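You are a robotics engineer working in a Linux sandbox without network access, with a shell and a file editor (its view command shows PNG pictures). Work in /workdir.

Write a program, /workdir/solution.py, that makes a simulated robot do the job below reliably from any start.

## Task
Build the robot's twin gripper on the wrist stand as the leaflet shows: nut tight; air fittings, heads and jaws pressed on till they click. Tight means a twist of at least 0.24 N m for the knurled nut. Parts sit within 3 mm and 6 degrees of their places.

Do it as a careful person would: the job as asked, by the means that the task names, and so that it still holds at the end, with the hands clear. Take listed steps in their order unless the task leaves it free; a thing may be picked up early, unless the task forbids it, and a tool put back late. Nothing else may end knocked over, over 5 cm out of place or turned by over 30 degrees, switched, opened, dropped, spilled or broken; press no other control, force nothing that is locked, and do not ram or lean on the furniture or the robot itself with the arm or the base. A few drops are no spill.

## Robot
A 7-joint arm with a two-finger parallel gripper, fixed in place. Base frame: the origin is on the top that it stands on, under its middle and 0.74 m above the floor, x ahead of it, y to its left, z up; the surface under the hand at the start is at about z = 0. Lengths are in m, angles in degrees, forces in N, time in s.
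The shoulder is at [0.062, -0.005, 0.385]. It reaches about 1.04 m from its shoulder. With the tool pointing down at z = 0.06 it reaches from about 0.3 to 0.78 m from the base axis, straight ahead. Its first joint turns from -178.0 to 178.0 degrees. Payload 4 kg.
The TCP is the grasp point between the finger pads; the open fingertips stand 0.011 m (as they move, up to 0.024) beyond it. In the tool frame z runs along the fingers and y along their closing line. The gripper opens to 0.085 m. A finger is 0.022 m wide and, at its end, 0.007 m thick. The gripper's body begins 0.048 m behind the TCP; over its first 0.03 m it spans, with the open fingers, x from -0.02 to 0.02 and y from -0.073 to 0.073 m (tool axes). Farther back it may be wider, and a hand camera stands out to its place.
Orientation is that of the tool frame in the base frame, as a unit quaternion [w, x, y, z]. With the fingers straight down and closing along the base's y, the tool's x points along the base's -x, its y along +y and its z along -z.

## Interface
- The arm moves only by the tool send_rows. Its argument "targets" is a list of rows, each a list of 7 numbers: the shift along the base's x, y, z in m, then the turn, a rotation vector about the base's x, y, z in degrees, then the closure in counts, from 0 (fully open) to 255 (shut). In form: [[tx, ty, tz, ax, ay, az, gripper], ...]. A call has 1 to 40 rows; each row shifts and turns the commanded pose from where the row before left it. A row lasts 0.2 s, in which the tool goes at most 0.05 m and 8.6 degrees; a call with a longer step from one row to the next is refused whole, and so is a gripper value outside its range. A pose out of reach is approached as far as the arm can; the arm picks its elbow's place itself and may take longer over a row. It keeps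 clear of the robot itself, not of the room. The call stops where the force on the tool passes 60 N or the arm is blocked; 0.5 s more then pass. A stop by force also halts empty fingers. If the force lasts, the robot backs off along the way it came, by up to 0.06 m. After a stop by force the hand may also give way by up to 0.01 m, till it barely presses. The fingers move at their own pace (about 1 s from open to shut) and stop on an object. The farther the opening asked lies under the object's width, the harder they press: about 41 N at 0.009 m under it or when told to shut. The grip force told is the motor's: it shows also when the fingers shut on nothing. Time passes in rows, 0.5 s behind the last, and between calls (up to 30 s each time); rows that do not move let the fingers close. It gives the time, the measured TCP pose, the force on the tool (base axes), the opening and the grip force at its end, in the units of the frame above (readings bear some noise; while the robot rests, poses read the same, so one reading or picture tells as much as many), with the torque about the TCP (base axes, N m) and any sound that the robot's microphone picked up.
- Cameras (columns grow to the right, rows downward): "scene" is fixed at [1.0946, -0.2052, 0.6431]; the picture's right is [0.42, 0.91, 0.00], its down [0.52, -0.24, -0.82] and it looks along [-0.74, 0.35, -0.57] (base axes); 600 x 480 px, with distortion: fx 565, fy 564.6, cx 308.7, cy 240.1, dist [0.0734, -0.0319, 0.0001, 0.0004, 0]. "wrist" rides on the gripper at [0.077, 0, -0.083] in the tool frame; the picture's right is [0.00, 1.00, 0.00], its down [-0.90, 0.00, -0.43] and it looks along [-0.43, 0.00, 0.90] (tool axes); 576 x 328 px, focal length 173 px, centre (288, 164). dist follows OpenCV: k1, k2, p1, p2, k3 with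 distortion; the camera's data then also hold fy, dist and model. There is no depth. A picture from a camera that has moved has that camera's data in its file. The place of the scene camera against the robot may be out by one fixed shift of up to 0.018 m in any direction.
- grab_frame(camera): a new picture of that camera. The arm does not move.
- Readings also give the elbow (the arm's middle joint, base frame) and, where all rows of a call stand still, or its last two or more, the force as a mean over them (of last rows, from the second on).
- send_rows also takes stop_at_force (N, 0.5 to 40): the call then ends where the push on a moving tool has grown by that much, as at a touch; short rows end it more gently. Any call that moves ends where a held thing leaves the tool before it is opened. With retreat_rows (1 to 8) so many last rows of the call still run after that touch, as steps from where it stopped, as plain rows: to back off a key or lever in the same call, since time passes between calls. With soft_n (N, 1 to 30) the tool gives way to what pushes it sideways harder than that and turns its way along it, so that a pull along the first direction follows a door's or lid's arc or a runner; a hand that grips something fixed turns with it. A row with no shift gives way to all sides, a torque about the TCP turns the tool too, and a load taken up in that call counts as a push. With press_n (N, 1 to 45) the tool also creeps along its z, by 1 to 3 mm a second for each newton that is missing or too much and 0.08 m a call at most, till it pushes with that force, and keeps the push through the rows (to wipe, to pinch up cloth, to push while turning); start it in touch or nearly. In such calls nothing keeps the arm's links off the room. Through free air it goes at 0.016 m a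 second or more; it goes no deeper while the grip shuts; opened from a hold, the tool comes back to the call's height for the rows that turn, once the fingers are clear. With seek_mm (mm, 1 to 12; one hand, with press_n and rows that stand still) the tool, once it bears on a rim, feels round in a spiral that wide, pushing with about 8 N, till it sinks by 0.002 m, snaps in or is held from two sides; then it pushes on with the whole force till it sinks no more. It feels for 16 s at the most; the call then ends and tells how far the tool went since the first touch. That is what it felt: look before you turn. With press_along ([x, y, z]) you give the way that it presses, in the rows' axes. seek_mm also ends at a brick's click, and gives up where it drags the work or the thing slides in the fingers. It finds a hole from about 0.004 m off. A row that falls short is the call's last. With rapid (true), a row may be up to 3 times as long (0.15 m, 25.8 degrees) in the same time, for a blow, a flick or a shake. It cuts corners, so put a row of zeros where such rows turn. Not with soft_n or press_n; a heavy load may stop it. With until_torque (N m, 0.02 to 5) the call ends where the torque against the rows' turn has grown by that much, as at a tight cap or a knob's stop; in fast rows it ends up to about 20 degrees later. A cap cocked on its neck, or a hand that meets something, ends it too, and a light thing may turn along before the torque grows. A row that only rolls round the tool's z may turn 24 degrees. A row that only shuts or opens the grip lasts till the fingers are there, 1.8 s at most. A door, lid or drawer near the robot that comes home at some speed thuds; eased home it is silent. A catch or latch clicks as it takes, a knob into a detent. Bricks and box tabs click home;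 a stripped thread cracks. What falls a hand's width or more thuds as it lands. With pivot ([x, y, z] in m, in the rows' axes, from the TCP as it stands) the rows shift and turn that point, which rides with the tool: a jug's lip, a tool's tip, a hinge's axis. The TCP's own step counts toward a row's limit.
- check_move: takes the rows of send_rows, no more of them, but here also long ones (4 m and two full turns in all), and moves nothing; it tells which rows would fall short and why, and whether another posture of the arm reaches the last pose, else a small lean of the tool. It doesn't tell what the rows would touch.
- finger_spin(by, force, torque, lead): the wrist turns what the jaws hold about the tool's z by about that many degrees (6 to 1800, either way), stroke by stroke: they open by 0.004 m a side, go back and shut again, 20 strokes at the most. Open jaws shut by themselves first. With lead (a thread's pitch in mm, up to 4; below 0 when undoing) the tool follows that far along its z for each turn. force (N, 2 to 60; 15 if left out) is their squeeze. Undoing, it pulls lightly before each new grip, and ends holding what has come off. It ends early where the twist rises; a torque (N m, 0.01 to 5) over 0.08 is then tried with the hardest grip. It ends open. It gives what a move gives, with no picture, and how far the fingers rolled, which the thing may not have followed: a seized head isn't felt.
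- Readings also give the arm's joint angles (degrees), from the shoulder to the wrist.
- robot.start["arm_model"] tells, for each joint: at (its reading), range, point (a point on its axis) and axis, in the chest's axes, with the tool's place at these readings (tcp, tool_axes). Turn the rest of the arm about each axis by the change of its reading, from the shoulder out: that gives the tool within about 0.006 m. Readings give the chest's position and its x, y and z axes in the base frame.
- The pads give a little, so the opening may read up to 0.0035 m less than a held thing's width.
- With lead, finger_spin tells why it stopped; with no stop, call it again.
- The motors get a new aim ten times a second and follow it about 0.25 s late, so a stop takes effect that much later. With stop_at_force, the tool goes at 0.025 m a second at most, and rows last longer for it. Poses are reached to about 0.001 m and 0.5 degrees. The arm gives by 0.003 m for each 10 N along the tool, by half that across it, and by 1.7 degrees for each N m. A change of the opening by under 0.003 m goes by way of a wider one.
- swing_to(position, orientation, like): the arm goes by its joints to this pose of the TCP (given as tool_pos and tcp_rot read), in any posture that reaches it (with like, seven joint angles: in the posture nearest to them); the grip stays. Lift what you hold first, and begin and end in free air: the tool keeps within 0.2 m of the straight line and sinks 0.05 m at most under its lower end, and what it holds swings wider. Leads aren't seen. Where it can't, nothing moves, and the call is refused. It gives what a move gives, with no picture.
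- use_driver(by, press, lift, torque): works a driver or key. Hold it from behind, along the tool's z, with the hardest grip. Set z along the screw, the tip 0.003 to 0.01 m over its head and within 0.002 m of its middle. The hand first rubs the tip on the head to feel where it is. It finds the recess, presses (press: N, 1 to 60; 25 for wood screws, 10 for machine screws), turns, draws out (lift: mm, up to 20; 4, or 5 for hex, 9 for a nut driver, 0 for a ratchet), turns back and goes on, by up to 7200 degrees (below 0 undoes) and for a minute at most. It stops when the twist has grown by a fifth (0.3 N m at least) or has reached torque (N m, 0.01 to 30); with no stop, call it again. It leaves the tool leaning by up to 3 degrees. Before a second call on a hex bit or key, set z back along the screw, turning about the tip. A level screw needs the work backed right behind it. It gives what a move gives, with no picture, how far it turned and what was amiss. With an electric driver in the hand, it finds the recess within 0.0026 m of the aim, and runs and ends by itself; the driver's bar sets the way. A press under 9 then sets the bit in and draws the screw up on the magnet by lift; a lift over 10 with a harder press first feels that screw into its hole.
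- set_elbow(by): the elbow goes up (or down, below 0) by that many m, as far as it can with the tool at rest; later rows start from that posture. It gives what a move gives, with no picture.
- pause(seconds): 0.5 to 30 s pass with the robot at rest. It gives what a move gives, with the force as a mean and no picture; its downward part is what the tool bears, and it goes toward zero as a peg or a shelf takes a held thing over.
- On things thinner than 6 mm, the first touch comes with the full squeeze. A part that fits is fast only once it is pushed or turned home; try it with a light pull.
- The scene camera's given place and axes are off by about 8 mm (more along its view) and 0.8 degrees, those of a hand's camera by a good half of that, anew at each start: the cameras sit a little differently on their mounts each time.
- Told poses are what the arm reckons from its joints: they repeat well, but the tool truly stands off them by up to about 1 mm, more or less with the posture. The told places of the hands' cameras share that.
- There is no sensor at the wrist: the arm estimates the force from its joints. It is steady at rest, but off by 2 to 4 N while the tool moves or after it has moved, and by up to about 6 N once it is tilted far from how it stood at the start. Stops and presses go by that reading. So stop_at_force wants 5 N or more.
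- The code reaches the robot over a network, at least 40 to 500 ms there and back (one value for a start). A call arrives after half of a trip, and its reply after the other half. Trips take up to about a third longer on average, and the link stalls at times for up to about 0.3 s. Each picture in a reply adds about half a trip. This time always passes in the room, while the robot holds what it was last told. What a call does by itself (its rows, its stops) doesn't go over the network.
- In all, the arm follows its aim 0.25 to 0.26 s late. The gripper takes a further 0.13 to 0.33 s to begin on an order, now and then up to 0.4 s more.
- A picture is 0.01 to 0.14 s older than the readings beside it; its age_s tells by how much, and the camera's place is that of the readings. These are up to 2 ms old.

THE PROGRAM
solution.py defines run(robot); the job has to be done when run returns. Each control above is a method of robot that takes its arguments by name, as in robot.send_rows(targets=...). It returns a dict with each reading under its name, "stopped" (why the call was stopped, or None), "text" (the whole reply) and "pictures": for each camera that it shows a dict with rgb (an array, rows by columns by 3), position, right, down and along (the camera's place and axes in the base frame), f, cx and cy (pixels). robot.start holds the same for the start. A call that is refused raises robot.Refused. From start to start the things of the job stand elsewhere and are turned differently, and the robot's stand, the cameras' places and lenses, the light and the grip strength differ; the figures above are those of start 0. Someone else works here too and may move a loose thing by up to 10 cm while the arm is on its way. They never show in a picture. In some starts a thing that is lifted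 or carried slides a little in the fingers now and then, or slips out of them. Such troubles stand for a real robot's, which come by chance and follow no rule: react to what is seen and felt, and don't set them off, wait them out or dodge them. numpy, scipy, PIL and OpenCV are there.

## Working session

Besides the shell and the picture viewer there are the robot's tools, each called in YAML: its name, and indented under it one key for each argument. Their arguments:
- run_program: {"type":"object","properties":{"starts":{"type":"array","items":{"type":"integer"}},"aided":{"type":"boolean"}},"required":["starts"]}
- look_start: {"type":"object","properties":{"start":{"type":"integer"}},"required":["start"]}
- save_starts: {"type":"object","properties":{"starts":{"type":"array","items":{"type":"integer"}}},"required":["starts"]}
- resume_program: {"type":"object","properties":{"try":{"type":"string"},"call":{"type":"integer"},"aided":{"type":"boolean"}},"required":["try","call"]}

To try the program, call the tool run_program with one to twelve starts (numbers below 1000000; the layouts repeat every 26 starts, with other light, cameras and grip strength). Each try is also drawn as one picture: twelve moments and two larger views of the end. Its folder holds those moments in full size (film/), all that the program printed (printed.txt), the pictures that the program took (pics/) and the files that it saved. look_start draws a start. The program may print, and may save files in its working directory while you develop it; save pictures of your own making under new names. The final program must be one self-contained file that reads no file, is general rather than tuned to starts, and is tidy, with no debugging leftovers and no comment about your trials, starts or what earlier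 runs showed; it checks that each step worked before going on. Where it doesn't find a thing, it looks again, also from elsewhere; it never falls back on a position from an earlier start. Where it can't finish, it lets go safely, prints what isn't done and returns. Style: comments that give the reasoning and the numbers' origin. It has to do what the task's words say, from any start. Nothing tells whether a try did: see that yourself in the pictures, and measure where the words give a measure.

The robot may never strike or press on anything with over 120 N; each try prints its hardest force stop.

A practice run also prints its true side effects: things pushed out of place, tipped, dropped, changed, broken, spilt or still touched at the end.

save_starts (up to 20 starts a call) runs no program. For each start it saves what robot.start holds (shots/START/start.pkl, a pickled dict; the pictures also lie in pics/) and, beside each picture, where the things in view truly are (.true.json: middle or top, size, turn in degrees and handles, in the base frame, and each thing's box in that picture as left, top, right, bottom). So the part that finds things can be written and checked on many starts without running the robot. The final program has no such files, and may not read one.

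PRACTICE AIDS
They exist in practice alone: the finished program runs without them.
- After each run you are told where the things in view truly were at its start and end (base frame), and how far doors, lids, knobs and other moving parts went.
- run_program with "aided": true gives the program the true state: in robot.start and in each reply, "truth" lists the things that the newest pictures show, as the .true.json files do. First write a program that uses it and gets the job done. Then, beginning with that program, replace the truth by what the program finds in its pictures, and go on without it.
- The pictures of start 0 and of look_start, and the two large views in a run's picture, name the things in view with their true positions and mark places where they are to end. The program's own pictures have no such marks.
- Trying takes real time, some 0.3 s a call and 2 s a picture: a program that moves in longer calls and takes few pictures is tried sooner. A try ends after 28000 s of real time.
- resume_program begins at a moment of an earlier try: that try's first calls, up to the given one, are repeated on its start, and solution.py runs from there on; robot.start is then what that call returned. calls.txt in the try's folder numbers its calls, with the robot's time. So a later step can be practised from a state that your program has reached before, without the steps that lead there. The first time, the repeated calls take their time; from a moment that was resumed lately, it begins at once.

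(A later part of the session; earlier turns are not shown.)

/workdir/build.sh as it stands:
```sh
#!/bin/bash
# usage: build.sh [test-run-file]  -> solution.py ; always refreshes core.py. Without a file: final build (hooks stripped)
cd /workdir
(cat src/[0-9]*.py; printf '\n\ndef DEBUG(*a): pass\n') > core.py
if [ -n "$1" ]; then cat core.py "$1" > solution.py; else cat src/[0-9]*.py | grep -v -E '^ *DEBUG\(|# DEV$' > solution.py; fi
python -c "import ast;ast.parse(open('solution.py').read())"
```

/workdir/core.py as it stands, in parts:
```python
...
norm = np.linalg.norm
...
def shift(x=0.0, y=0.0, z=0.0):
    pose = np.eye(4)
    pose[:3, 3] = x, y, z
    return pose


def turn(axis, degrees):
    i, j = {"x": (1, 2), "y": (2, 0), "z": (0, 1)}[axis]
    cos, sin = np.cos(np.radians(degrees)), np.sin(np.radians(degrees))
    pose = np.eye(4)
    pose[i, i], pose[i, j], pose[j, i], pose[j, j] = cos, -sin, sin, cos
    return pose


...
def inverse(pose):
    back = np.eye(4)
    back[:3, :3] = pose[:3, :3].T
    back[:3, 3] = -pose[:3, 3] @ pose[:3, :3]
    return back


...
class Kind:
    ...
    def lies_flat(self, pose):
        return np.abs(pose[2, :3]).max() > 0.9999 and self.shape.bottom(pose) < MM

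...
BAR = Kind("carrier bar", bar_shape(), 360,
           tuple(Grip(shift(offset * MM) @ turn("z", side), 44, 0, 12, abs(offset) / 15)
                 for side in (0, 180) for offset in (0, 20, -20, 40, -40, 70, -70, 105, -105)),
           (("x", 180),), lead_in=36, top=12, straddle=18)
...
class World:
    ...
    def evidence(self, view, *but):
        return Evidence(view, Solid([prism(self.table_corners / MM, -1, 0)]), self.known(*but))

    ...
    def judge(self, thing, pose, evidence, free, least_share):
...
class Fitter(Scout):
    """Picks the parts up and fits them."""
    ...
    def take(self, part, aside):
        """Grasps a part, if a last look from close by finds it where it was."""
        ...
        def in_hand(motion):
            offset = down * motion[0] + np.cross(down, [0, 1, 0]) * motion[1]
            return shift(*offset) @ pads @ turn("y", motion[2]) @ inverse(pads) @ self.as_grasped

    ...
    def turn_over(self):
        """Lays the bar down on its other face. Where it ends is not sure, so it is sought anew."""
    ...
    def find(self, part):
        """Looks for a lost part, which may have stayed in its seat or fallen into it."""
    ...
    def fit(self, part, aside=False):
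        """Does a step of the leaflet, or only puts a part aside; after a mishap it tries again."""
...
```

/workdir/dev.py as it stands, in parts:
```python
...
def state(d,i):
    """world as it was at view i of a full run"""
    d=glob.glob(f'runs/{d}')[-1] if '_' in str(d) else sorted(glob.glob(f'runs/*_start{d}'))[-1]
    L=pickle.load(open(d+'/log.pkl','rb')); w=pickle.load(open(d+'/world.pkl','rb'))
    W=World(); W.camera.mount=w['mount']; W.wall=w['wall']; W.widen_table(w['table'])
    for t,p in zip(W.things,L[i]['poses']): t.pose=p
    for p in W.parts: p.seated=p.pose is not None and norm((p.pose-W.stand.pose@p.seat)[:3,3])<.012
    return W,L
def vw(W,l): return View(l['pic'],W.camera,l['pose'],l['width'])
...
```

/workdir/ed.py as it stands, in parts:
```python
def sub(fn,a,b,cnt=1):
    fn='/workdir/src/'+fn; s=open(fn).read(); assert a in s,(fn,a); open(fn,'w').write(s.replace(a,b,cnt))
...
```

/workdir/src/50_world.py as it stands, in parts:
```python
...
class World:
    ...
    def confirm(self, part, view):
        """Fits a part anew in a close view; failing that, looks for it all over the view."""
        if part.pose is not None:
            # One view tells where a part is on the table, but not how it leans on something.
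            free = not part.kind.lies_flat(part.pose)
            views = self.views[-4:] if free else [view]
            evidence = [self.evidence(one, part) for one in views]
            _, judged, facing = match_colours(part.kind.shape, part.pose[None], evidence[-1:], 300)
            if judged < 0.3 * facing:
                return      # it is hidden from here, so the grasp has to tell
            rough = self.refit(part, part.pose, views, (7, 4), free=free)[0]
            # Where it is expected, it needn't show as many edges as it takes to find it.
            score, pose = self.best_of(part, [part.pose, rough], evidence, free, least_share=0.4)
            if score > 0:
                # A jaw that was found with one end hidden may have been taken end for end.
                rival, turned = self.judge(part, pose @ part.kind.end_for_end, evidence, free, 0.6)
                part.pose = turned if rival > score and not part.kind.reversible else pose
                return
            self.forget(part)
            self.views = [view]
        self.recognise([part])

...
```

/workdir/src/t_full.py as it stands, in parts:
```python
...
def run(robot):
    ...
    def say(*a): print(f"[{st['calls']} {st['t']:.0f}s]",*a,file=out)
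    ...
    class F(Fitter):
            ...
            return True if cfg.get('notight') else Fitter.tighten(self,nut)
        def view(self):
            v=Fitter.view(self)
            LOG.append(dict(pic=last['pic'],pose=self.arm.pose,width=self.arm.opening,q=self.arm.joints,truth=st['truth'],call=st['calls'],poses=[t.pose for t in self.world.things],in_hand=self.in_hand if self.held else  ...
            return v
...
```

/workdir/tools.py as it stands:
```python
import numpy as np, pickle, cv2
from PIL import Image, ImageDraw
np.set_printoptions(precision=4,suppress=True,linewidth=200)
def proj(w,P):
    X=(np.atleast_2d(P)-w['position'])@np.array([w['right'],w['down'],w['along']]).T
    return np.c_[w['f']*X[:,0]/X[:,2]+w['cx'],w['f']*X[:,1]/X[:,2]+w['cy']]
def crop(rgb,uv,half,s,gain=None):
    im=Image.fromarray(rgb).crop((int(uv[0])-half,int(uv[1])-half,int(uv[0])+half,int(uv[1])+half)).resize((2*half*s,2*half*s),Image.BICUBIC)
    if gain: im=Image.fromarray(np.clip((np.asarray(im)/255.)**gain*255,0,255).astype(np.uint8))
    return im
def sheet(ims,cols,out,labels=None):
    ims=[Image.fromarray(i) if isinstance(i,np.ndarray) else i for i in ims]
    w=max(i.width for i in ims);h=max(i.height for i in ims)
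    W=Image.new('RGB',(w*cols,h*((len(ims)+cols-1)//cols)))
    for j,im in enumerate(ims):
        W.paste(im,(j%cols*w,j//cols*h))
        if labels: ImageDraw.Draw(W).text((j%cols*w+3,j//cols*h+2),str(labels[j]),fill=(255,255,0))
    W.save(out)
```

View /workdir/v/a.png

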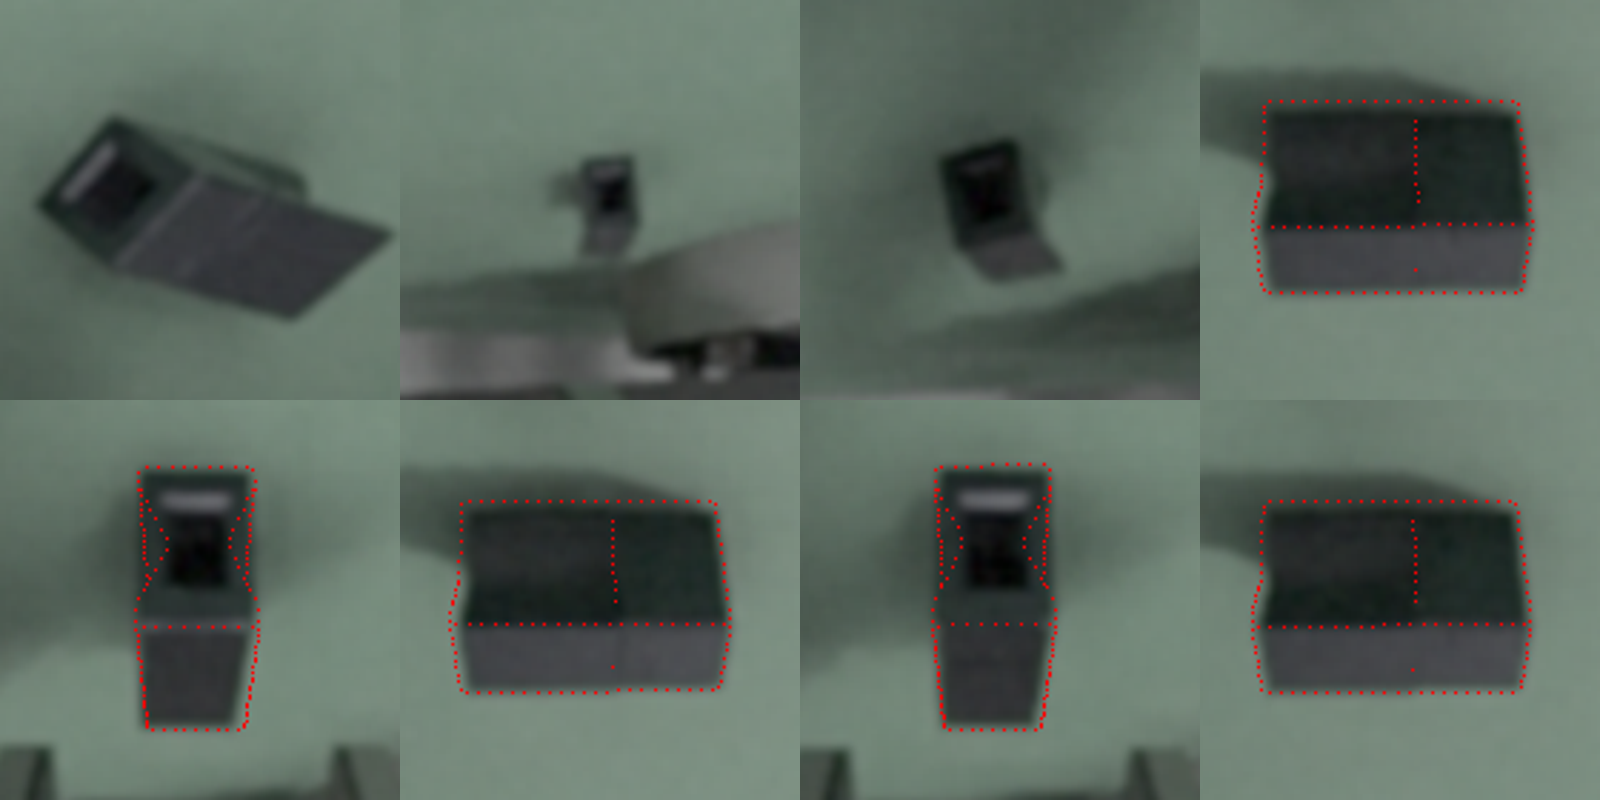

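```bash
cd /workdir && cat > t29.py <<'EOF'
from dev import *
import re,sys
np.set_printoptions(precision=2,suppress=True,linewidth=200)
rows=[]
for d in sorted(glob.glob('runs/02[3-7]_start*')+glob.glob('runs/03[01]_start*')):
    name=d.split('/')[1]
    try: log=open(d+'/log.txt').read()
    except: continue
    hits=re.findall(r'confirm v(\d+) (black vee jaw|white vee jaw) \[([^\]]*)\] moved (\[[^\]]*\]|None)',log)
    L=None
    for i,kn,p,mv in hits:
        i=int(i); p=np.array(p.split(),float)/1000
        if p[2]<.001: continue
        if L is None:
            try: W,L=state(name,i)
            except Exception: break
        for t,q in zip(W.things,L[i]['poses']): t.pose=q
        part=min((t for t in W.parts if t.kind.name==kn and t.pose is not None),key=lambda t:norm(t.pose[:3,3]-p)); part.last_seen=p
        j=i
        while j>i-4 and L[j-1]['held'] is None: j-=1
        ev=[W.evidence(vw(W,l),part) for l in L[j:i+1]]
        free=not part.kind.lies_flat(part.pose)
        a,pose=W.judge(part,part.pose,ev[-1:],free,.4); b=W.judge(part,pose@part.kind.end_for_end,ev[-1:],free,.4)[0]
        A=W.judge(part,pose,ev,free,.4)[0]; B=W.judge(part,pose@part.kind.end_for_end,ev,free,.4)[0]
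        rows.append((b/max(a,1),round(B/max(A,1),2),name,i,len(ev),kn,round(part.pose[2,2],1),round(a),mv))
rows.sort(key=lambda r:-max(r[:2]))
print(len(rows))
for r in rows[:24]: print(round(r[0],2),*r[1:])
EOF
export OMP_NUM_THREADS=1; python t29.py
```

```text
58
1.88 1.49 031_start204 72 5 white vee jaw -1.0 153 [  0.5   0.4 -44.3]
1.46 0.98 031_start205 90 5 black vee jaw -0.0 393 [42.6 -9.  -0. ]
1.43 1.2 027_start200 127 5 black vee jaw 1.0 359 [ 0.1 -0.2  0. ]
1.3 0.93 031_start205 88 5 black vee jaw -0.0 442 [42.1 -8.9 -0. ]
1.2 1.12 031_start205 86 5 black vee jaw -0.0 551 [42.1 -8.3 -0. ]
1.19 1.11 030_start190 98 5 white vee jaw 0.0 734 [ 15.1 -40.7   0. ]
0.86 1.08 027_start200 141 5 black vee jaw -0.7 263 [ 0.3  0.  -2.9]
1.08 1.01 027_start200 92 5 black vee jaw -0.0 379 [ 0.   0.2 -0.4]
1.07 0.83 031_start205 85 5 black vee jaw 0.0 918 [-42.5   8.6   0. ]
1.06 1.05 031_start205 87 5 black vee jaw 0.0 905 [-42.3   9.    0. ]
1.03 1.04 031_start205 89 5 black vee jaw 0.0 912 [-42.    8.7   0. ]
0.98 1.02 031_start205 91 5 black vee jaw 0.0 906 [0.2 0.5 0. ]
0.91 0.98 031_start197 79 5 black vee jaw 0.0 795 [-0.8 -0.5  0. ]
0.88 0.97 031_start204 89 5 white vee jaw 0.0 1159 [0. 0. 0.]
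0.56 0.95 031_start203 83 5 white vee jaw 0.0 806 [0.9 1.1 0. ]
0.94 0.92 031_start197 99 5 black vee jaw -0.0 782 [-0.2 -0.1  0. ]
0.94 0.87 030_start193 62 5 black vee jaw 0.0 1346 [ 0.3 -0.3  0. ]
0.94 0.93 031_start205 94 1 black vee jaw 0.0 827 [-1.8  0.1  0. ]
0.85 0.93 031_start205 103 5 black vee jaw -0.0 932 [0.5 0.4 0. ]
0.92 0.82 030_start195 42 5 black vee jaw 0.0 1088 [ 0.2  0.1 -0. ]
0.84 0.92 026_start176 4 5 black vee jaw -0.0 1145 [ 0.6 -0.4  0. ]
0.9 0.9 026_start176 43 1 black vee jaw 0.0 1412 [ 0.6 -0.5  0. ]
0.86 0.9 031_start197 85 5 black vee jaw -0.0 938 [0.7 0.5 0. ]
0.88 0.89 031_start204 83 5 white vee jaw 0.0 1156 [-0.4 -0.7  0. ]
```

```bash
cd /workdir && cat > e1.py <<'EOF'
from ed import *
sub('50_world.py','''                # A jaw that was found with one end hidden may have been taken end for end.
                rival, turned = self.judge(part, pose @ part.kind.end_for_end, evidence, free, 0.6)
                part.pose = turned if rival > score and not part.kind.reversible else pose
''','''                # A jaw that was found with one end hidden may have been taken end for end.
                # From the side, though, both ways score within a tenth of each other.
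                rival, turned = self.judge(part, pose @ part.kind.end_for_end, evidence, free, 0.6)
                part.pose = turned if rival > 1.12 * score and not part.kind.reversible else pose
''')
sub('t_full.py','''        def view(self):
''','''        def fit(self,part,aside=False):
            global ends_for
            if cfg.get('flipbar') and part.kind is BAR and not st.get('flipped'):
                st['flipped']=1; keep=ends_for
                ends_for=lambda part,a,o:[(6,g,p) for g in BAR.grips for p in (90,-90) if (turn('y',p)@inverse(g.frame))[2,3]<-.09]
                for _ in range(3):
                    try:
                        if part.pose is None: self.find(part)
                        self.take(part,True); break
                    except Trouble as e: say('flipbar',e)
                    except Stuck as e: say('flipbar',e); break
                ends_for=keep
                if self.held:
                    F_=shift(z=.012)@turn('x',180); self.in_hand=self.as_grasped=self.in_hand@F_
                    h=self.plan.hold; h.frame=h.frame@turn('z',180); self.plan.pitch*=-1
                    h.frame=h.frame@turn('z',180); self.plan.pitch*=-1
                    try: self.turn_over()
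                    except Trouble as e: say('flipbar',e)
                    say('FLIPPED')
            return Fitter.fit(self,part,aside)
        def view(self):
''')
sub('t_full.py','''                    h=self.plan.hold; h.frame=h.frame@turn('z',180); self.plan.pitch*=-1
                    h.frame=h.frame@turn('z',180); self.plan.pitch*=-1
''','')
EOF
python e1.py; ./build.sh src/t_full.py; echo '{"cap":2000,"drop":0,"notight":1,"flipbar":1,"until":"thick washer"}' > cfg.json
```

```text
(no output)
```

run_program:
  starts: [208,209,210,211,212,213,214,215]
  aided: true

```text
start 208: the program ran to its end; ended at 532 s after 237 calls; force stops 0; side effects: none; picture: runs/034_start208/film.png
truly, at the start (base frame, m): thick dowel middle [0.715, 0.086, 0.016], turned 179.0 degrees; thin dowel middle [0.703, 0.368, 0.016], turned -118.0 degrees; carrier bar middle [0.133, 0.252, 0.011], turned 1.0 degrees; thick washer middle [0.4, 0.022, 0.005], turned -21.0 degrees; knurled nut middle [0.169, 0.317, 0.011], turned -33.0 degrees; air fitting middle [0.586, 0.322, 0.019], turned 140.0 degrees; air fitting middle [0.747, 0.151, 0.019], turned -22.0 degrees; blue gripper head middle [0.306, 0.139, 0.028], turned -101.0 degrees; black vee jaw middle [0.511, 0.328, 0.022], turned -102.0 degrees; black vee jaw middle [0.052, 0.323, 0.022], turned -125.0 degrees; orange gripper head middle [0.413, 0.09, 0.028], turned 74.0 degrees; white vee jaw middle [0.578, 0.059, 0.022], turned 15.0 degrees; white vee jaw middle [0.603, 0.189, 0.022], turned 89.0 degrees; dowel holder middle [0.72, 0.3, 0.008], turned 0.0 degrees; leaflet middle [0.44, 0.485, 0.133], turned 2.0 degrees
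truly, at the end (base frame, m): thick dowel middle [0.419, 0.195, 0.063], turned -170.0 degrees; thin dowel middle [0.481, 0.195, 0.063], turned -131.0 degrees; carrier bar middle [0.45, 0.195, 0.071], turned 0.0 degrees; thick washer middle [0.4, 0.022, 0.005], turned -21.0 degrees; knurled nut middle [0.169, 0.317, 0.011], turned -33.0 degrees; air fitting middle [0.586, 0.322, 0.019], turned 140.0 degrees; air fitting middle [0.747, 0.151, 0.019], turned -22.0 degrees; blue gripper head middle [0.501, -0.06, 0.028], turned -130.0 degrees; black vee jaw middle [0.511, 0.328, 0.022], turned -102.0 degrees; black vee jaw middle [0.052, 0.323, 0.022], turned -125.0 degrees; orange gripper head middle [0.413, 0.09, 0.028], turned 74.0 degrees; white vee jaw middle [0.578, 0.059, 0.022], turned 15.0 degrees; white vee jaw middle [0.603, 0.189, 0.022], turned 89.0 degrees; leaflet middle [0.438, 0.494, 0.133], turned 0.0 degrees; dowel holder middle [0.72, 0.3, 0.008], turned 0.0 degrees
calls 237 t 532 cpu 101 seated 3 catches 0 unheard 0

start 209: the program ran to its end; ended at 747 s after 306 calls; force stops 0; side effects: none; picture: runs/034_start209/film.png
truly, at the start (base frame, m): thick dowel middle [0.617, 0.356, 0.016], turned -133.0 degrees; thin dowel middle [0.891, 0.239, 0.016], turned 101.0 degrees; carrier bar middle [0.273, 0.363, 0.011], turned -10.0 degrees; thick washer middle [0.673, 0.072, 0.005], turned -19.0 degrees; knurled nut middle [0.449, 0.132, 0.011], turned 137.0 degrees; air fitting middle [0.889, 0.428, 0.019], turned 38.0 degrees; air fitting middle [0.601, 0.253, 0.019], turned -167.0 degrees; blue gripper head middle [0.162, 0.219, 0.028], turned -4.0 degrees; black vee jaw middle [0.263, 0.213, 0.022], turned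 -88.0 degrees; black vee jaw middle [0.345, 0.211, 0.022], turned 62.0 degrees; orange gripper head middle [0.594, 0.164, 0.028], turned -5.0 degrees; white vee jaw middle [0.557, 0.327, 0.022], turned -168.0 degrees; white vee jaw middle [0.684, 0.26, 0.022], turned 93.0 degrees; leaflet middle [0.543, 0.539, 0.133], turned 4.0 degrees
truly, at the end (base frame, m): thick dowel middle [0.469, 0.245, 0.063], turned 174.0 degrees; thin dowel middle [0.531, 0.245, 0.063], turned 156.0 degrees; carrier bar middle [0.5, 0.245, 0.071], turned 0.0 degrees; thick washer middle [0.673, 0.072, 0.005], turned -19.0 degrees; knurled nut middle [0.449, 0.132, 0.011], turned 137.0 degrees; air fitting middle [0.889, 0.428, 0.019], turned 38.0 degrees; air fitting middle [0.523, 0.02, 0.019], turned -170.0 degrees; blue gripper head middle [0.162, 0.219, 0.028], turned -4.0 degrees; black vee jaw middle [0.222, 0.151, 0.014], turned 84.0 degrees; black vee jaw middle [0.349, 0.206, 0.022], turned 76.0 degrees; orange gripper head middle [0.594, 0.164, 0.028], turned -5.0 degrees; white vee jaw middle [0.557, 0.327, 0.022], turned -168.0 degrees; white vee jaw middle [0.684, 0.26, 0.022], turned 93.0 degrees; leaflet middle [0.543, 0.539, 0.133], turned 4.0 degrees; dowel holder middle [0.77, 0.35, 0.008], turned 0.0 degrees
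Trying again: the air fitting slipped out of the fingers.
Trying again: the carrier bar isn't where it was seen.
calls 304 t 746 cpu 157 seated 3 catches 0 unheard 0

start 210: the program ran to its end; ended at 697 s after 428 calls; force stops 0; side effects: none; picture: runs/034_start210/film.png
truly, at the start (base frame, m): thick dowel middle [0.72, 0.272, 0.016], turned -117.0 degrees; thin dowel middle [0.586, 0.487, 0.016], turned 24.0 degrees; carrier bar middle [-0.04, 0.402, 0.011], turned 142.0 degrees; thick washer middle [0.531, 0.123, 0.005], turned 126.0 degrees; knurled nut middle [0.204, 0.382, 0.011], turned -45.0 degrees; air fitting middle [0.498, 0.189, 0.019], turned 176.0 degrees; air fitting middle [0.435, 0.198, 0.019], turned -63.0 degrees; blue gripper head middle [0.155, 0.13, 0.028], turned 39.0 degrees; black vee jaw middle [0.202, 0.294, 0.022], turned -64.0 degrees; black vee jaw middle [0.134, 0.311, 0.022], turned -18.0 degrees; orange gripper head middle [0.326, 0.078, 0.028], turned 19.0 degrees; white vee jaw middle [0.394, 0.329, 0.022], turned 129.0 degrees; white vee jaw middle [0.738, 0.207, 0.022], turned -108.0 degrees
truly, at the end (base frame, m): thick dowel middle [0.269, 0.245, 0.063], turned -86.0 degrees; thin dowel middle [0.331, 0.245, 0.063], turned 20.0 degrees; carrier bar middle [0.02, 0.36, 0.011], turned -60.0 degrees; thick washer middle [0.531, 0.123, 0.005], turned 126.0 degrees; knurled nut middle [0.204, 0.382, 0.011], turned -45.0 degrees; air fitting middle [0.498, 0.189, 0.019], turned 176.0 degrees; air fitting middle [0.435, 0.198, 0.019], turned -63.0 degrees; blue gripper head middle [0.461, 0.0, 0.028], turned 30.0 degrees; black vee jaw middle [0.62, 0.02, 0.022], turned -130.0 degrees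; black vee jaw middle [0.134, 0.311, 0.022], turned -18.0 degrees; orange gripper head middle [0.326, 0.078, 0.028], turned 19.0 degrees; white vee jaw middle [0.394, 0.329, 0.022], turned 129.0 degrees; white vee jaw middle [0.738, 0.207, 0.022], turned -108.0 degrees; leaflet middle [0.32, 0.53, 0.133], turned -1.0 degrees
FAIL Stuck("the carrier bar couldn't be fitted")
calls 428 t 697 cpu 118 seated 2 catches 0 unheard 0

start 211: the program ran to its end; ended at 478 s after 200 calls; force stops 0; side effects: none; picture: runs/034_start211/film.png
truly, at the start (base frame, m): thick dowel middle [0.565, -0.211, 0.016], turned 135.0 degrees; thin dowel middle [0.746, 0.037, 0.016], turned 121.0 degrees; carrier bar middle [0.015, -0.165, 0.011], turned -11.0 degrees; thick washer middle [0.271, -0.295, 0.005], turned -34.0 degrees; knurled nut middle [0.526, -0.097, 0.011], turned -82.0 degrees; air fitting middle [0.762, -0.113, 0.019], turned -131.0 degrees; air fitting middle [0.611, -0.27, 0.019], turned 175.0 degrees; blue gripper head middle [0.479, -0.022, 0.028], turned -102.0 degrees; black vee jaw middle [0.29, -0.043, 0.022], turned 112.0 degrees; black vee jaw middle [0.205, -0.231, 0.022], turned 131.0 degrees; orange gripper head middle [0.399, -0.299, 0.028], turned -174.0 degrees; white vee jaw middle [0.6, -0.166, 0.022], turned -75.0 degrees; white vee jaw middle [0.813, -0.152, 0.022], turned 8.0 degrees
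truly, at the end (base frame, m): thick dowel middle [0.369, -0.155, 0.063], turned 131.0 degrees; thin dowel middle [0.431, -0.155, 0.063], turned 95.0 degrees; carrier bar middle [0.4, -0.155, 0.071], turned 0.0 degrees; thick washer middle [0.271, -0.295, 0.005], turned -34.0 degrees; knurled nut middle [0.526, -0.097, 0.011], turned -82.0 degrees; air fitting middle [0.762, -0.113, 0.019], turned -131.0 degrees; air fitting middle [0.611, -0.27, 0.019], turned 175.0 degrees; blue gripper head middle [0.479, -0.022, 0.028], turned -102.0 degrees; black vee jaw middle [0.29, -0.043, 0.022], turned 112.0 degrees; black vee jaw middle [0.205, -0.231, 0.022], turned 131.0 degrees; orange gripper head middle [0.399, -0.299, 0.028], turned -174.0 degrees; white vee jaw middle [0.6, -0.166, 0.022], turned -75.0 degrees; white vee jaw middle [0.813, -0.152, 0.022], turned 8.0 degrees; leaflet middle [0.35, 0.152, 0.133], turned 3.0 degrees; dowel holder middle [0.67, -0.05, 0.008], turned 0.0 degrees
calls 200 t 477 cpu 104 seated 3 catches 0 unheard 0

start 212: the program ran to its end; ended at 496 s after 215 calls; force stops 0; side effects: none; picture: runs/034_start212/film.png
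truly, at the start (base frame, m): thick dowel middle [0.438, -0.221, 0.016], turned -32.0 degrees; thin dowel middle [0.532, -0.062, 0.016], turned -174.0 degrees; carrier bar middle [0.35, 0.151, 0.011], turned 128.0 degrees; thick washer middle [0.302, -0.11, 0.005], turned -11.0 degrees; knurled nut middle [0.307, -0.214, 0.011], turned -171.0 degrees; air fitting middle [0.615, -0.225, 0.019], turned 53.0 degrees; air fitting middle [0.578, -0.346, 0.019], turned -6.0 degrees; blue gripper head middle [0.233, -0.031, 0.028], turned -63.0 degrees; black vee jaw middle [0.577, -0.02, 0.022], turned -80.0 degrees; black vee jaw middle [0.253, 0.346, 0.022], turned 112.0 degrees; orange gripper head middle [0.791, -0.467, 0.028], turned -12.0 degrees; white vee jaw middle [0.526, 0.012, 0.022], turned 43.0 degrees; white vee jaw middle [0.888, -0.314, 0.022], turned 164.0 degrees
truly, at the end (base frame, m): thick dowel middle [0.435, -0.087, 0.063], turned -16.0 degrees; thin dowel middle [0.478, -0.132, 0.063], turned 179.0 degrees; carrier bar middle [0.457, -0.11, 0.071], turned -45.0 degrees; thick washer middle [0.302, -0.11, 0.005], turned -11.0 degrees; knurled nut middle [0.307, -0.214, 0.011], turned -171.0 degrees; air fitting middle [0.615, -0.225, 0.019], turned 53.0 degrees; air fitting middle [0.578, -0.346, 0.019], turned -6.0 degrees; blue gripper head middle [0.233, -0.031, 0.028], turned -63.0 degrees; black vee jaw middle [0.577, -0.02, 0.022], turned -80.0 degrees; black vee jaw middle [0.253, 0.346, 0.022], turned 112.0 degrees; orange gripper head middle [0.791, -0.467, 0.028], turned -12.0 degrees; white vee jaw middle [0.526, 0.012, 0.022], turned 43.0 degrees; white vee jaw middle [0.888, -0.314, 0.022], turned 164.0 degrees; leaflet middle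 [0.59, 0.176, 0.133], turned -43.0 degrees; dowel holder middle [0.721, -0.226, 0.008], turned -45.0 degrees
calls 215 t 495 cpu 107 seated 3 catches 0 unheard 0

start 213: the program ran to its end; ended at 478 s after 240 calls; force stops 1, the hardest at 60 N; side effects: none; picture: runs/034_start213/film.png
truly, at the start (base frame, m): thick dowel middle [0.236, 0.177, 0.016], turned -80.0 degrees; thin dowel middle [0.658, 0.207, 0.016], turned -85.0 degrees; carrier bar middle [0.102, 0.264, 0.011], turned -19.0 degrees; thick washer middle [0.764, 0.171, 0.005], turned -72.0 degrees; knurled nut middle [0.506, 0.327, 0.011], turned -71.0 degrees; air fitting middle [0.603, 0.222, 0.019], turned 138.0 degrees; air fitting middle [0.538, 0.266, 0.019], turned 91.0 degrees; blue gripper head middle [0.359, 0.365, 0.028], turned -115.0 degrees; black vee jaw middle [0.419, 0.115, 0.022], turned 140.0 degrees; black vee jaw middle [0.332, 0.126, 0.022], turned 114.0 degrees; orange gripper head middle [0.916, 0.158, 0.028], turned -132.0 degrees; white vee jaw middle [0.496, 0.193, 0.022], turned -97.0 degrees; white vee jaw middle [0.879, 0.253, 0.022], turned -15.0 degrees; leaflet middle [0.374, 0.557, 0.133], turned 2.0 degrees
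truly, at the end (base frame, m): thick dowel middle [0.369, 0.245, 0.063], turned -80.0 degrees; thin dowel middle [0.431, 0.245, 0.063], turned -63.0 degrees; carrier bar middle [0.4, 0.245, 0.071], turned 0.0 degrees; thick washer middle [0.764, 0.171, 0.005], turned -72.0 degrees; knurled nut middle [0.506, 0.327, 0.011], turned -71.0 degrees; air fitting middle [0.603, 0.222, 0.019], turned 138.0 degrees; air fitting middle [0.538, 0.266, 0.019], turned 91.0 degrees; blue gripper head middle [0.384, 0.367, 0.028], turned -125.0 degrees; black vee jaw middle [0.419, 0.115, 0.022], turned 140.0 degrees; black vee jaw middle [0.332, 0.126, 0.022], turned 114.0 degrees; orange gripper head middle [0.916, 0.158, 0.028], turned -132.0 degrees; white vee jaw middle [0.496, 0.193, 0.022], turned -97.0 degrees; white vee jaw middle [0.879, 0.253, 0.022], turned -15.0 degrees; leaflet middle [0.374, 0.557, 0.133], turned 2.0 degrees; dowel holder middle [0.67, 0.35, 0.008], turned 0.0 degrees
calls 237 t 478 cpu 100 seated 3 catches 0 unheard 0

start 214: the program ran to its end; ended at 419 s after 185 calls; force stops 0; side effects: none; picture: runs/034_start214/film.png
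truly, at the start (base frame, m): thick dowel middle [0.759, -0.167, 0.016], turned -172.0 degrees; thin dowel middle [0.683, -0.323, 0.016], turned -46.0 degrees; carrier bar middle [0.403, 0.056, 0.011], turned -23.0 degrees; thick washer middle [0.292, -0.153, 0.005], turned -63.0 degrees; knurled nut middle [0.285, -0.009, 0.011], turned 41.0 degrees; air fitting middle [0.718, -0.342, 0.019], turned 33.0 degrees; air fitting middle [0.618, -0.214, 0.019], turned 173.0 degrees; blue gripper head middle [0.592, -0.062, 0.028], turned -42.0 degrees; black vee jaw middle [0.372, 0.269, 0.022], turned -152.0 degrees; black vee jaw middle [0.288, 0.175, 0.022], turned -122.0 degrees; orange gripper head middle [0.651, -0.397, 0.028], turned 102.0 degrees; white vee jaw middle [0.879, -0.239, 0.022], turned -11.0 degrees; white vee jaw middle [0.772, -0.38, 0.022], turned 53.0 degrees
truly, at the end (base frame, m): thick dowel middle [0.434, -0.087, 0.063], turned -174.0 degrees; thin dowel middle [0.478, -0.131, 0.063], turned -33.0 degrees; carrier bar middle [0.456, -0.109, 0.071], turned -45.0 degrees; thick washer middle [0.292, -0.153, 0.005], turned -63.0 degrees; knurled nut middle [0.285, -0.009, 0.011], turned 41.0 degrees; air fitting middle [0.718, -0.342, 0.019], turned 33.0 degrees; air fitting middle [0.618, -0.214, 0.019], turned 173.0 degrees; blue gripper head middle [0.592, -0.062, 0.028], turned -42.0 degrees; black vee jaw middle [0.372, 0.269, 0.022], turned -152.0 degrees; black vee jaw middle [0.288, 0.175, 0.022], turned -122.0 degrees; orange gripper head middle [0.651, -0.397, 0.028], turned 102.0 degrees; white vee jaw middle [0.879, -0.239, 0.022], turned -11.0 degrees; white vee jaw middle [0.772, -0.38, 0.022], turned 53.0 degrees; leaflet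 middle [0.613, 0.154, 0.133], turned -47.0 degrees; dowel holder middle [0.721, -0.226, 0.008], turned -45.0 degrees
calls 185 t 418 cpu 162 seated 3 catches 0 unheard 0

start 215: the program ran to its end; ended at 448 s after 205 calls; force stops 0; side effects: none; picture: runs/034_start215/film.png
truly, at the start (base frame, m): thick dowel middle [0.438, 0.315, 0.016], turned -134.0 degrees; thin dowel middle [0.445, 0.12, 0.016], turned 103.0 degrees; carrier bar middle [-0.091, 0.318, 0.011], turned -74.0 degrees; thick washer middle [0.391, 0.097, 0.005], turned -72.0 degrees; knurled nut middle [0.379, 0.407, 0.011], turned -120.0 degrees; air fitting middle [0.712, 0.135, 0.019], turned 30.0 degrees; air fitting middle [0.533, 0.418, 0.019], turned 157.0 degrees; blue gripper head middle [0.159, 0.359, 0.028], turned 172.0 degrees; black vee jaw middle [0.103, 0.478, 0.022], turned -135.0 degrees; black vee jaw middle [0.054, 0.294, 0.022], turned 8.0 degrees; orange gripper head middle [0.488, 0.241, 0.028], turned 62.0 degrees; white vee jaw middle [0.634, 0.212, 0.022], turned 144.0 degrees; white vee jaw middle [0.488, 0.145, 0.022], turned -120.0 degrees; dowel holder middle [0.62, 0.35, 0.008], turned 0.0 degrees
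truly, at the end (base frame, m): thick dowel middle [0.319, 0.245, 0.063], turned -158.0 degrees; thin dowel middle [0.381, 0.245, 0.063], turned 116.0 degrees; carrier bar middle [0.35, 0.245, 0.071], turned 0.0 degrees; thick washer middle [0.391, 0.097, 0.005], turned -72.0 degrees; knurled nut middle [0.379, 0.407, 0.011], turned -120.0 degrees; air fitting middle [0.712, 0.135, 0.019], turned 30.0 degrees; air fitting middle [0.533, 0.418, 0.019], turned 157.0 degrees; blue gripper head middle [0.159, 0.359, 0.028], turned 172.0 degrees; black vee jaw middle [0.103, 0.478, 0.022], turned -135.0 degrees; black vee jaw middle [0.054, 0.294, 0.022], turned 8.0 degrees; orange gripper head middle [0.5, 0.019, 0.028], turned 30.0 degrees; white vee jaw middle [0.634, 0.212, 0.022], turned 144.0 degrees; white vee jaw middle [0.488, 0.145, 0.022], turned -120.0 degrees; leaflet middle [0.354, 0.552, 0.133], turned 1.0 degrees; dowel holder middle [0.62, 0.35, 0.008], turned 0.0 degrees
Trying again: there is no free way to where the hand has to go.
calls 205 t 448 cpu 111 seated 3 catches 0 unheard 0
```

```bash
cd /workdir && for d in runs/034*; do echo == $d; sed -n '/STEP carrier/,$p' $d/log.txt | grep "carrier\|FLIP\|flipbar\|FAIL\|Error\|thud\|UNTIL" | grep -v "STEP\|held\|height" | sed "s/'name': 'carrier bar', //; s/'size[^]]*], //; s/np.False_//; s/np.True_//; s/array//g; s/carrier bar//" | cut -c1-200; done
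```

```text
== runs/034_start208
[87 201s] confirm v20  [133.2 252.1   0. ] moved [-0.3  0.3  0. ] err (([-0.2,  0.4, -0.5]), -0.6) cost 17.2 lean 40 spin -33 seat False w44 off105 pitch -90
[98 226s] hung v22 lean 65.12009232540345 believed [139.4 526.5 145.5] tilt 74.88699381351043 [{'centre': [0.139, 0.528, 0.139], 'yaw': -139.0, 'tilt': 109, 'foot_top_z': [0.016, 0.263]}]
[106 250s] FLIPPED
[127 281s] recovered v26  0 (([ 61.4, 462. ,  21. ]), 'up', [0.0, 0.0, -1.0], 'flat', , 'err', (([-0.6, -0. , -0.5]), 180.0)) cpu 70
[131 307s] confirm v27  [ 61.4 462.   21. ] moved [0.6 0.5 0. ] err (([-0. ,  0.4, -0.5]), 179.9) cost 19.9 lean 0 spin -50 seat False w44 off0 pitch 180
[146 334s] confirm v30  [ 60. 460.  21.] moved [-0.5 -0.2  0. ] err (([ 0.5, -0.2, -0.5]), 179.5) cost 21.8 lean 0 spin -50 seat False w44 off0 pitch 180
[166 369s] confirm v33  [ 60. 460.  21.] moved [-0.3  0.3  0. ] err (([-0.3, -0.7, -0.5]), 179.9) cost 22.8 lean 35 spin -89 seat False w44 off-105 pitch -90
[187 409s] hung v35 lean 69.99126931958007 believed [-19.9 526.  144.7] tilt 74.98782232879911 [{'centre': [-0.033, 0.537, 0.152], 'yaw': -40.0, 'tilt': 64, 'foot_top_z': [0.033, 0.271]}]
[210 458s] recovered v39  0 (([ 68.1, 453.3,   0. ]), 'up', [0.0, 0.0, 1.0], 'flat', , 'err', (([ 0.1,  0.3, -0.5]), -0.2)) cpu 99
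[224 502s] confirm v40  [ 68.1 453.3   0. ] moved [-0.3  0.2  0. ] err (([-0.1,  0.5, -0.5]), -0.2) cost 2.2 lean 0 spin -129 seat True w44 off0 pitch 0
[237 532s] UNTIL
== runs/034_start209
[140 347s] confirm v26  [272.3 363.    0. ] moved [-81.8 -42.    0. ] err (([-0.5, -1. , -0.5]), 0.2) cost 17.2 lean 45 spin -115 seat False w44 off-105 pitch 90
[140 347s] flipbar the  isn't where it was seen
[146 359s] confirm v27  [190.5 321.    0. ] moved [0.6 0.2 0. ] err (([ 0.1, -0.8, -0.5]), 0.3) cost 17.2 lean 45 spin -127 seat False w44 off-105 pitch 90
[176 425s] hung v29 lean 59.97213632079753 believed [382.3 102.3 145. ] tilt 75.03991850686265 [{'centre': [0.384, 0.09, 0.141], 'yaw': 100.0, 'tilt': 102, 'foot_top_z': [0.015, 0.267]}]
[187 465s] FLIPPED
[205 497s] recovered v33  0 (([401.8, -15.7,  21. ]), 'up', [0.0, 0.0, -1.0], 'flat', , 'err', (([  0.8, -10.7,  -0.5]), -180.0)) cpu 118
[209 524s] confirm v34  [401.8 -15.7  21. ] moved [-2.6 12.3  0. ] err (([-1.8,  1.5, -0.5]), -180.0) cost 19.0 lean 0 spin 103 seat False w44 off0 pitch 180
[209 524s] PRINT Trying again: the  isn't where it was seen.
[213 530s] confirm v35  [399.2  -3.5  21. ] moved [0.8 0.5 0. ] err (([-1. ,  2. , -0.5]), -179.9) cost 20.9 lean 0 spin 101 seat False w44 off0 pitch 180
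[228 557s] confirm v38  [400.   0.  21.] moved [ 0.4 -0.7  0. ] err (([-1.6,  1.3, -0.5]), -179.9) cost 22.9 lean 0 spin 100 seat False w44 off0 pitch 180
[247 593s] confirm v41  [400.   0.  21.] moved [ 1.4 -0.8  0. ] err (([-0.6,  1.2, -0.5]), -179.9) cost 23.0 lean 45 spin 139 seat False w44 off105 pitch -90
[258 617s] hung v43 lean 59.88468082250654 believed [451.  -89.7 145. ] tilt 74.99773514413485 [{'centre': [0.461, -0.106, 0.153], 'yaw': -60.0, 'tilt': 63, 'foot_top_z': [0.035, 0.271]}]
[286 680s] recovered v47  0 (([395.2,   5.8,   0. ]), 'up', [0.0, 0.0, 1.0], 'flat', , 'err', (([-0.8, -1.2, -0.5]), -0.2)) cpu 155
[292 719s] confirm v48  [395.2   5.8   0. ] moved [0.1 1.2 0. ] err (([-0.7, -0.1, -0.5]), -0.1) cost 1.3 lean 0 spin -61 seat True w44 off0 pitch 0
[304 746s] UNTIL
== runs/034_start210
[156 310s] confirm v32  [-40.  402.2   0. ] moved [ 0.4 -0.7  0. ] err (([ 0.4, -0.4, -0.5]), 0.4) cost 17.6 lean 40 spin 87 seat False w44 off-105 pitch 90
[166 328s] hung v34 lean 64.92103472436742 believed [ 97.3 384.4 144.6] tilt 75.00888426645591 [{'centre': [0.086, 0.389, 0.141], 'yaw': -21.0, 'tilt': 103, 'foot_top_z': [0.015, 0.267]}]
[171 346s] FLIPPED
[187 369s] recovered v38  0 (([ -3.9, 420.7,  21. ]), 'up', [0.0, 0.0, -1.0], 'flat', , 'err', (([ 0.1, -0.3, -0.5]), 179.5)) cpu 100
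[192 391s] confirm v39  [ -3.9 420.7  21. ] moved [0.  0.1 0. ] err (([ 0.1, -0.1, -0.5]), 179.6) cost 18.9 lean 0 spin 61 seat False w44 off0 pitch 180
[207 411s] confirm v42  [ 20. 360.  21.] moved [-0.3  0.6  0. ] err (([-0.3, -0.4, -0.5]), 180.0) cost 20.7 lean 0 spin 24 seat False w44 off0 pitch 180
[222 430s] confirm v45  [ 20. 360.  21.] moved [-0.5 -0.   0. ] err (([-0.5, -0. , -0.5]), 180.0) cost 22.7 lean 0 spin 24 seat False w44 off0 pitch 180
[237 449s] confirm v48  [ 20. 360.  21.] moved [0.1 0.8 0. ] err (([-0.9,  0.8, -0.5]), 180.0) cost 24.7 lean 0 spin 24 seat False w44 off0 pitch 180
[252 468s] confirm v51  [ 20. 360.  21.] moved [ 0.8 -0.5  0. ] err (([-0.2,  0.5, -0.5]), 180.0) cost 26.7 lean 0 spin 24 seat False w44 off0 pitch 180
[267 488s] confirm v54  [ 20. 360.  21.] moved [-1.2  1.8  0. ] err (([-0.2, -0.2, -0.5]), 180.0) cost 28.7 lean 0 spin 24 seat False w44 off0 pitch 180
[282 507s] confirm v57  [ 20. 360.  21.] moved [0.3 0.6 0. ] err (([ 0.3, -0.4, -0.5]), 179.9) cost 30.7 lean 0 spin 24 seat False w44 off0 pitch 180
[297 526s] confirm v60  [ 20. 360.  21.] moved [0.  0.2 0. ] err (([ 0. ,  0.2, -0.5]), 180.0) cost 32.7 lean 0 spin 24 seat False w44 off0 pitch 180
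[312 546s] confirm v63  [ 20. 360.  21.] moved [0.1 0.8 0. ] err (([ 0.1, -0.2, -0.5]), -180.0) cost 34.7 lean 0 spin 24 seat False w44 off0 pitch 180
[327 565s] confirm v66  [ 20. 360.  21.] moved [0.2 0.9 0. ] err (([ 0.2, -0.1, -0.5]), 179.6) cost 36.7 lean 0 spin 24 seat False w44 off0 pitch 180
[342 584s] confirm v69  [ 20. 360.  21.] moved [ 0.  -0.1  0. ] err (([ 0. , -0.1, -0.5]), -179.9) cost 38.7 lean 0 spin 24 seat False w44 off0 pitch 180
[357 603s] confirm v72  [ 20. 360.  21.] moved [0.3 0.2 0. ] err (([ 0.3,  0.2, -0.5]), -179.9) cost 40.7 lean 0 spin 24 seat False w44 off0 pitch 180
[372 623s] confirm v75  [ 20. 360.  21.] moved [0.  0.5 0. ] err (([ 0. ,  0.5, -0.5]), -179.9) cost 42.7 lean 0 spin 24 seat False w44 off0 pitch 180
[387 642s] confirm v78  [ 20. 360.  21.] moved [-0.1  0.4  0. ] err (([-0.1,  0.4, -0.5]), -180.0) cost 44.7 lean 0 spin 24 seat False w44 off0 pitch 180
[402 661s] confirm v81  [ 20. 360.  21.] moved [ 0.1 -0.   0. ] err (([ 0.1, -0. , -0.5]), 179.9) cost 46.7 lean 0 spin 24 seat False w44 off0 pitch 180
[417 681s] confirm v84  [ 20. 360.  21.] moved [0.3 0.4 0. ] err (([ 0.3,  0.4, -0.5]), -180.0) cost 48.7 lean 0 spin 24 seat False w44 off0 pitch 180
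[428 697s] FAIL Traceback (most recent call last):
<run_path>.Stuck: the  couldn't be fitted
== runs/034_start211
[81 193s] slid  0 [0. 0. 0.]
[82 199s] flipbar the  was hemmed in
[102 233s] recovered v19  0 (([  14.4, -165.4,    0. ]), 'up', [0.0, 0.0, 1.0], 'flat', , 'err', (([-0.6, -0.4, -0.5]), -0.5)) cpu 64
[116 281s] slid  0 [0. 0. 0.]
[117 287s] flipbar the  was hemmed in
[147 340s] recovered v23  0 (([  14.1, -165.5,    0. ]), 'up', [0.0, 0.0, 1.0], 'flat', , 'err', (([-0.9, -0.5, -0.5]), -0.4)) cpu 85
[154 375s] slid  0 [0. 0. 0.]
[155 381s] flipbar the  was hemmed in
[177 419s] recovered v27  0 (([  13.5, -242.7,    0. ]), 'up', [0.0, 0.0, 1.0], 'flat', , 'err', (([-0.5,  0.3, -0.5]), -0.1)) cpu 102
[187 449s] confirm v28  [  13.5 -242.7    0. ] moved [-0.1 -0.5  0. ] err (([-0.6, -0.2, -0.5]), -0.1) cost 3.0 lean 10 spin 132 seat True w44 off0 pitch 0
[200 477s] UNTIL
== runs/034_start212
[82 184s] confirm v16  [351.3 150.9   0. ] moved [ 57.1 -50.8   0. ] err (([-3.6, -0.9, -0.5]), -3.9) cost 17.2 lean 45 spin 50 seat False w44 off105 pitch -90
[82 184s] flipbar the  isn't where it was seen
[86 190s] confirm v17  [408.4 100.1   0. ] moved [3.2 2.4 0. ] err (([-0.4,  1.6, -0.5]), 0.0) cost 17.2 lean 40 spin 61 seat False w44 off105 pitch -90
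[96 214s] hung v19 lean 64.52076097388318 believed [ 523.2 -299.   144.7] tilt 75.26095557642445 [{'centre': [0.502, -0.299, 0.139], 'yaw': -179.0, 'tilt': 97, 'foot_top_z': [0.012, 0.267]}]
[103 237s] FLIPPED
[118 260s] recovered v23  0 (([ 412.4, -299.5,   21. ]), 'up', [0.0, 0.0, -1.0], 'flat', , 'err', (([ 0.4, -0.5, -0.5]), -179.7)) cpu 71
[122 288s] confirm v24  [ 412.4 -299.5   21. ] moved [0.3 0.2 0. ] err (([ 0.7, -0.3, -0.5]), -179.8) cost 18.9 lean 0 spin 41 seat False w44 off0 pitch 180
[137 314s] confirm v27  [ 420. -300.   21.] moved [1.2 0.1 0. ] err (([ 1.2,  0.1, -0.5]), 179.7) cost 20.8 lean 0 spin 40 seat False w44 off0 pitch 180
[162 356s] confirm v30  [ 420. -300.   21.] moved [-1.  -0.1  0. ] err (([-0. , -0.1, -0.5]), 179.8) cost 22.6 lean 50 spin 88 seat False w44 off-105 pitch -90
[173 379s] hung v32 lean 54.899201574412196 believed [ 340.9 -366.7  145.2] tilt 75.04788870559013 [{'centre': [0.348, -0.361, 0.141], 'yaw': 40.0, 'tilt': 81, 'foot_top_z': [0.014, 0.268]}]
[192 424s] recovered v36  0 (([ 427.4, -294.8,    0. ]), 'up', [0.0, 0.0, 1.0], 'flat', , 'err', (([ 0.4, -0.8, -0.5]), 0.2)) cpu 105
[202 467s] confirm v37  [ 427.4 -294.8    0. ] moved [0.2 0.2 0. ] err (([ 0.7, -0.6, -0.5]), -0.0) cost 1.7 lean 0 spin 79 seat True w44 off0 pitch 0
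[215 495s] UNTIL
== runs/034_start213
[79 166s] confirm v18  [102.9 264.4   0. ] moved [0.  0.1 0. ] err (([ 0.9,  0.5, -0.5]), -0.4) cost 16.8 lean 45 spin 35 seat False w44 off-105 pitch -90
[88 185s] hung v20 lean 59.63914616899647 believed [638.5 146.9 144.9] tilt 74.93171604005235 [{'centre': [0.624, 0.133, 0.139], 'yaw': 39.0, 'tilt': 98, 'foot_top_z': [0.012, 0.267]}]
[94 204s] FLIPPED
[115 234s] recovered v24  0 (([556.2,  78.4,  21. ]), 'up', [0.0, 0.0, -1.0], 'flat', , 'err', (([ 0.2,  0.4, -0.5]), -179.7)) cpu 73
[121 258s] confirm v25  [556.2  78.4  21. ] moved [-0.3 -0.7  0. ] err (([-0.1, -0.3, -0.5]), -179.7) cost 18.9 lean 0 spin 31 seat False w44 off0 pitch 180
[136 277s] confirm v28  [560.  80.  21.] moved [0.1 0.1 0. ] err (([ 0.1,  0.1, -0.5]), 179.9) cost 20.7 lean 0 spin 31 seat False w44 off0 pitch 180
[161 317s] confirm v31  [560.  80.  21.] moved [0.3 0.7 0. ] err (([ 0.3,  0.7, -0.5]), 180.0) cost 22.6 lean 50 spin 72 seat False w44 off105 pitch -90
[183 350s] hung v33 lean 55.40738481149054 believed [508.1 -10.  145.9] tilt 74.80905889958048 [{'centre': [0.508, -0.009, 0.229], 'yaw': -120.0, 'tilt': 19, 'foot_top_z': [0.178, 0.281]}]
[212 417s] recovered v37  0 (([597.1, 144.9,   0. ]), 'up', [0.0, 0.0, 1.0], 'flat', , 'err', (([ 0.1, -0.1, -0.5]), 0.2)) cpu 98
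[223 453s] confirm v38  [597.1 144.9   0. ] moved [0.2 0.2 0. ] err (([ 0.3,  0.1, -0.5]), 0.1) cost 2.3 lean 0 spin -135 seat True w44 off0 pitch 0
[237 478s] UNTIL
== runs/034_start214
[81 170s] slid  0.05754985740203288 [0. 0. 0.]
[82 172s] flipbar the  was hemmed in
[101 196s] recovered v19  0 (([467.9,  56.5,   0. ]), 'up', [0.0, 0.0, 1.0], 'flat', , 'err', (([-0.1,  0.5, -0.5]), -0.2)) cpu 89
[114 249s] slid  0.05950289765112734 [0. 0. 0.]
[115 252s] flipbar the  was hemmed in
[135 278s] recovered v23  0 (([410.4, 104.3,   0. ]), 'up', [0.0, 0.0, 1.0], 'flat', , 'err', (([-0.6,  0.3, -0.5]), -0.2)) cpu 121
[148 334s] slid  0.05850396056322695 [0. 0. 0.]
[149 336s] flipbar the  was hemmed in
[168 362s] recovered v27  0 (([447.2,  38.9,   0. ]), 'up', [0.0, 0.0, 1.0], 'flat', , 'err', (([-0.8, -0.1, -0.5]), 0.3)) cpu 160
[173 398s] confirm v28  [447.2  38.9   0. ] moved [-0.1  0.2  0. ] err (([-0.9,  0.1, -0.5]), 0.2) cost 3.1 lean 20 spin -21 seat True w44 off0 pitch 0
[185 418s] UNTIL
== runs/034_start215
[97 210s] slid  0.05559883839601667 [0. 0. 0.]
[98 213s] flipbar the  was hemmed in
[112 236s] recovered v22  0 (([-18.1, 379.6,   0. ]), 'up', [0.0, 0.0, 1.0], 'flat', , 'err', (([-0.1, -0.4, -0.5]), 0.0)) cpu 81
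[125 290s] slid  0.0625347078832838 [0. 0. 0.]
[126 292s] flipbar the  was hemmed in
[139 312s] recovered v26  0 (([-34.9, 472.3,   0. ]), 'up', [0.0, 0.0, 1.0], 'flat', , 'err', (([ 0.1,  0.3, -0.5]), -0.1)) cpu 101
[149 352s] slid  0.05851255777377106 [0. 0. 0.]
[150 355s] flipbar the  was hemmed in
[164 376s] recovered v30  0 (([-107.1,  533.8,    0. ]), 'up', [0.0, 0.0, 1.0], 'flat', , 'err', (([-0.1, -0.2, -0.5]), 0.2)) cpu 108
[169 386s] confirm v31  [-107.1  533.8    0. ] moved [ 0.4 -0.   0. ] err (([ 0.3, -0.2, -0.5]), 0.2) cost 4.6 lean 20 spin -0 seat True w44 off0 pitch 0
[186 414s] confirm v34  [-20. 400.   0.] moved [0.3 1.2 0. ] err (([ 0.3, -0.8, -0.5]), -0.1) cost 2.3 lean 0 spin -1 seat True w44 off0 pitch 0
[205 448s] UNTIL
```

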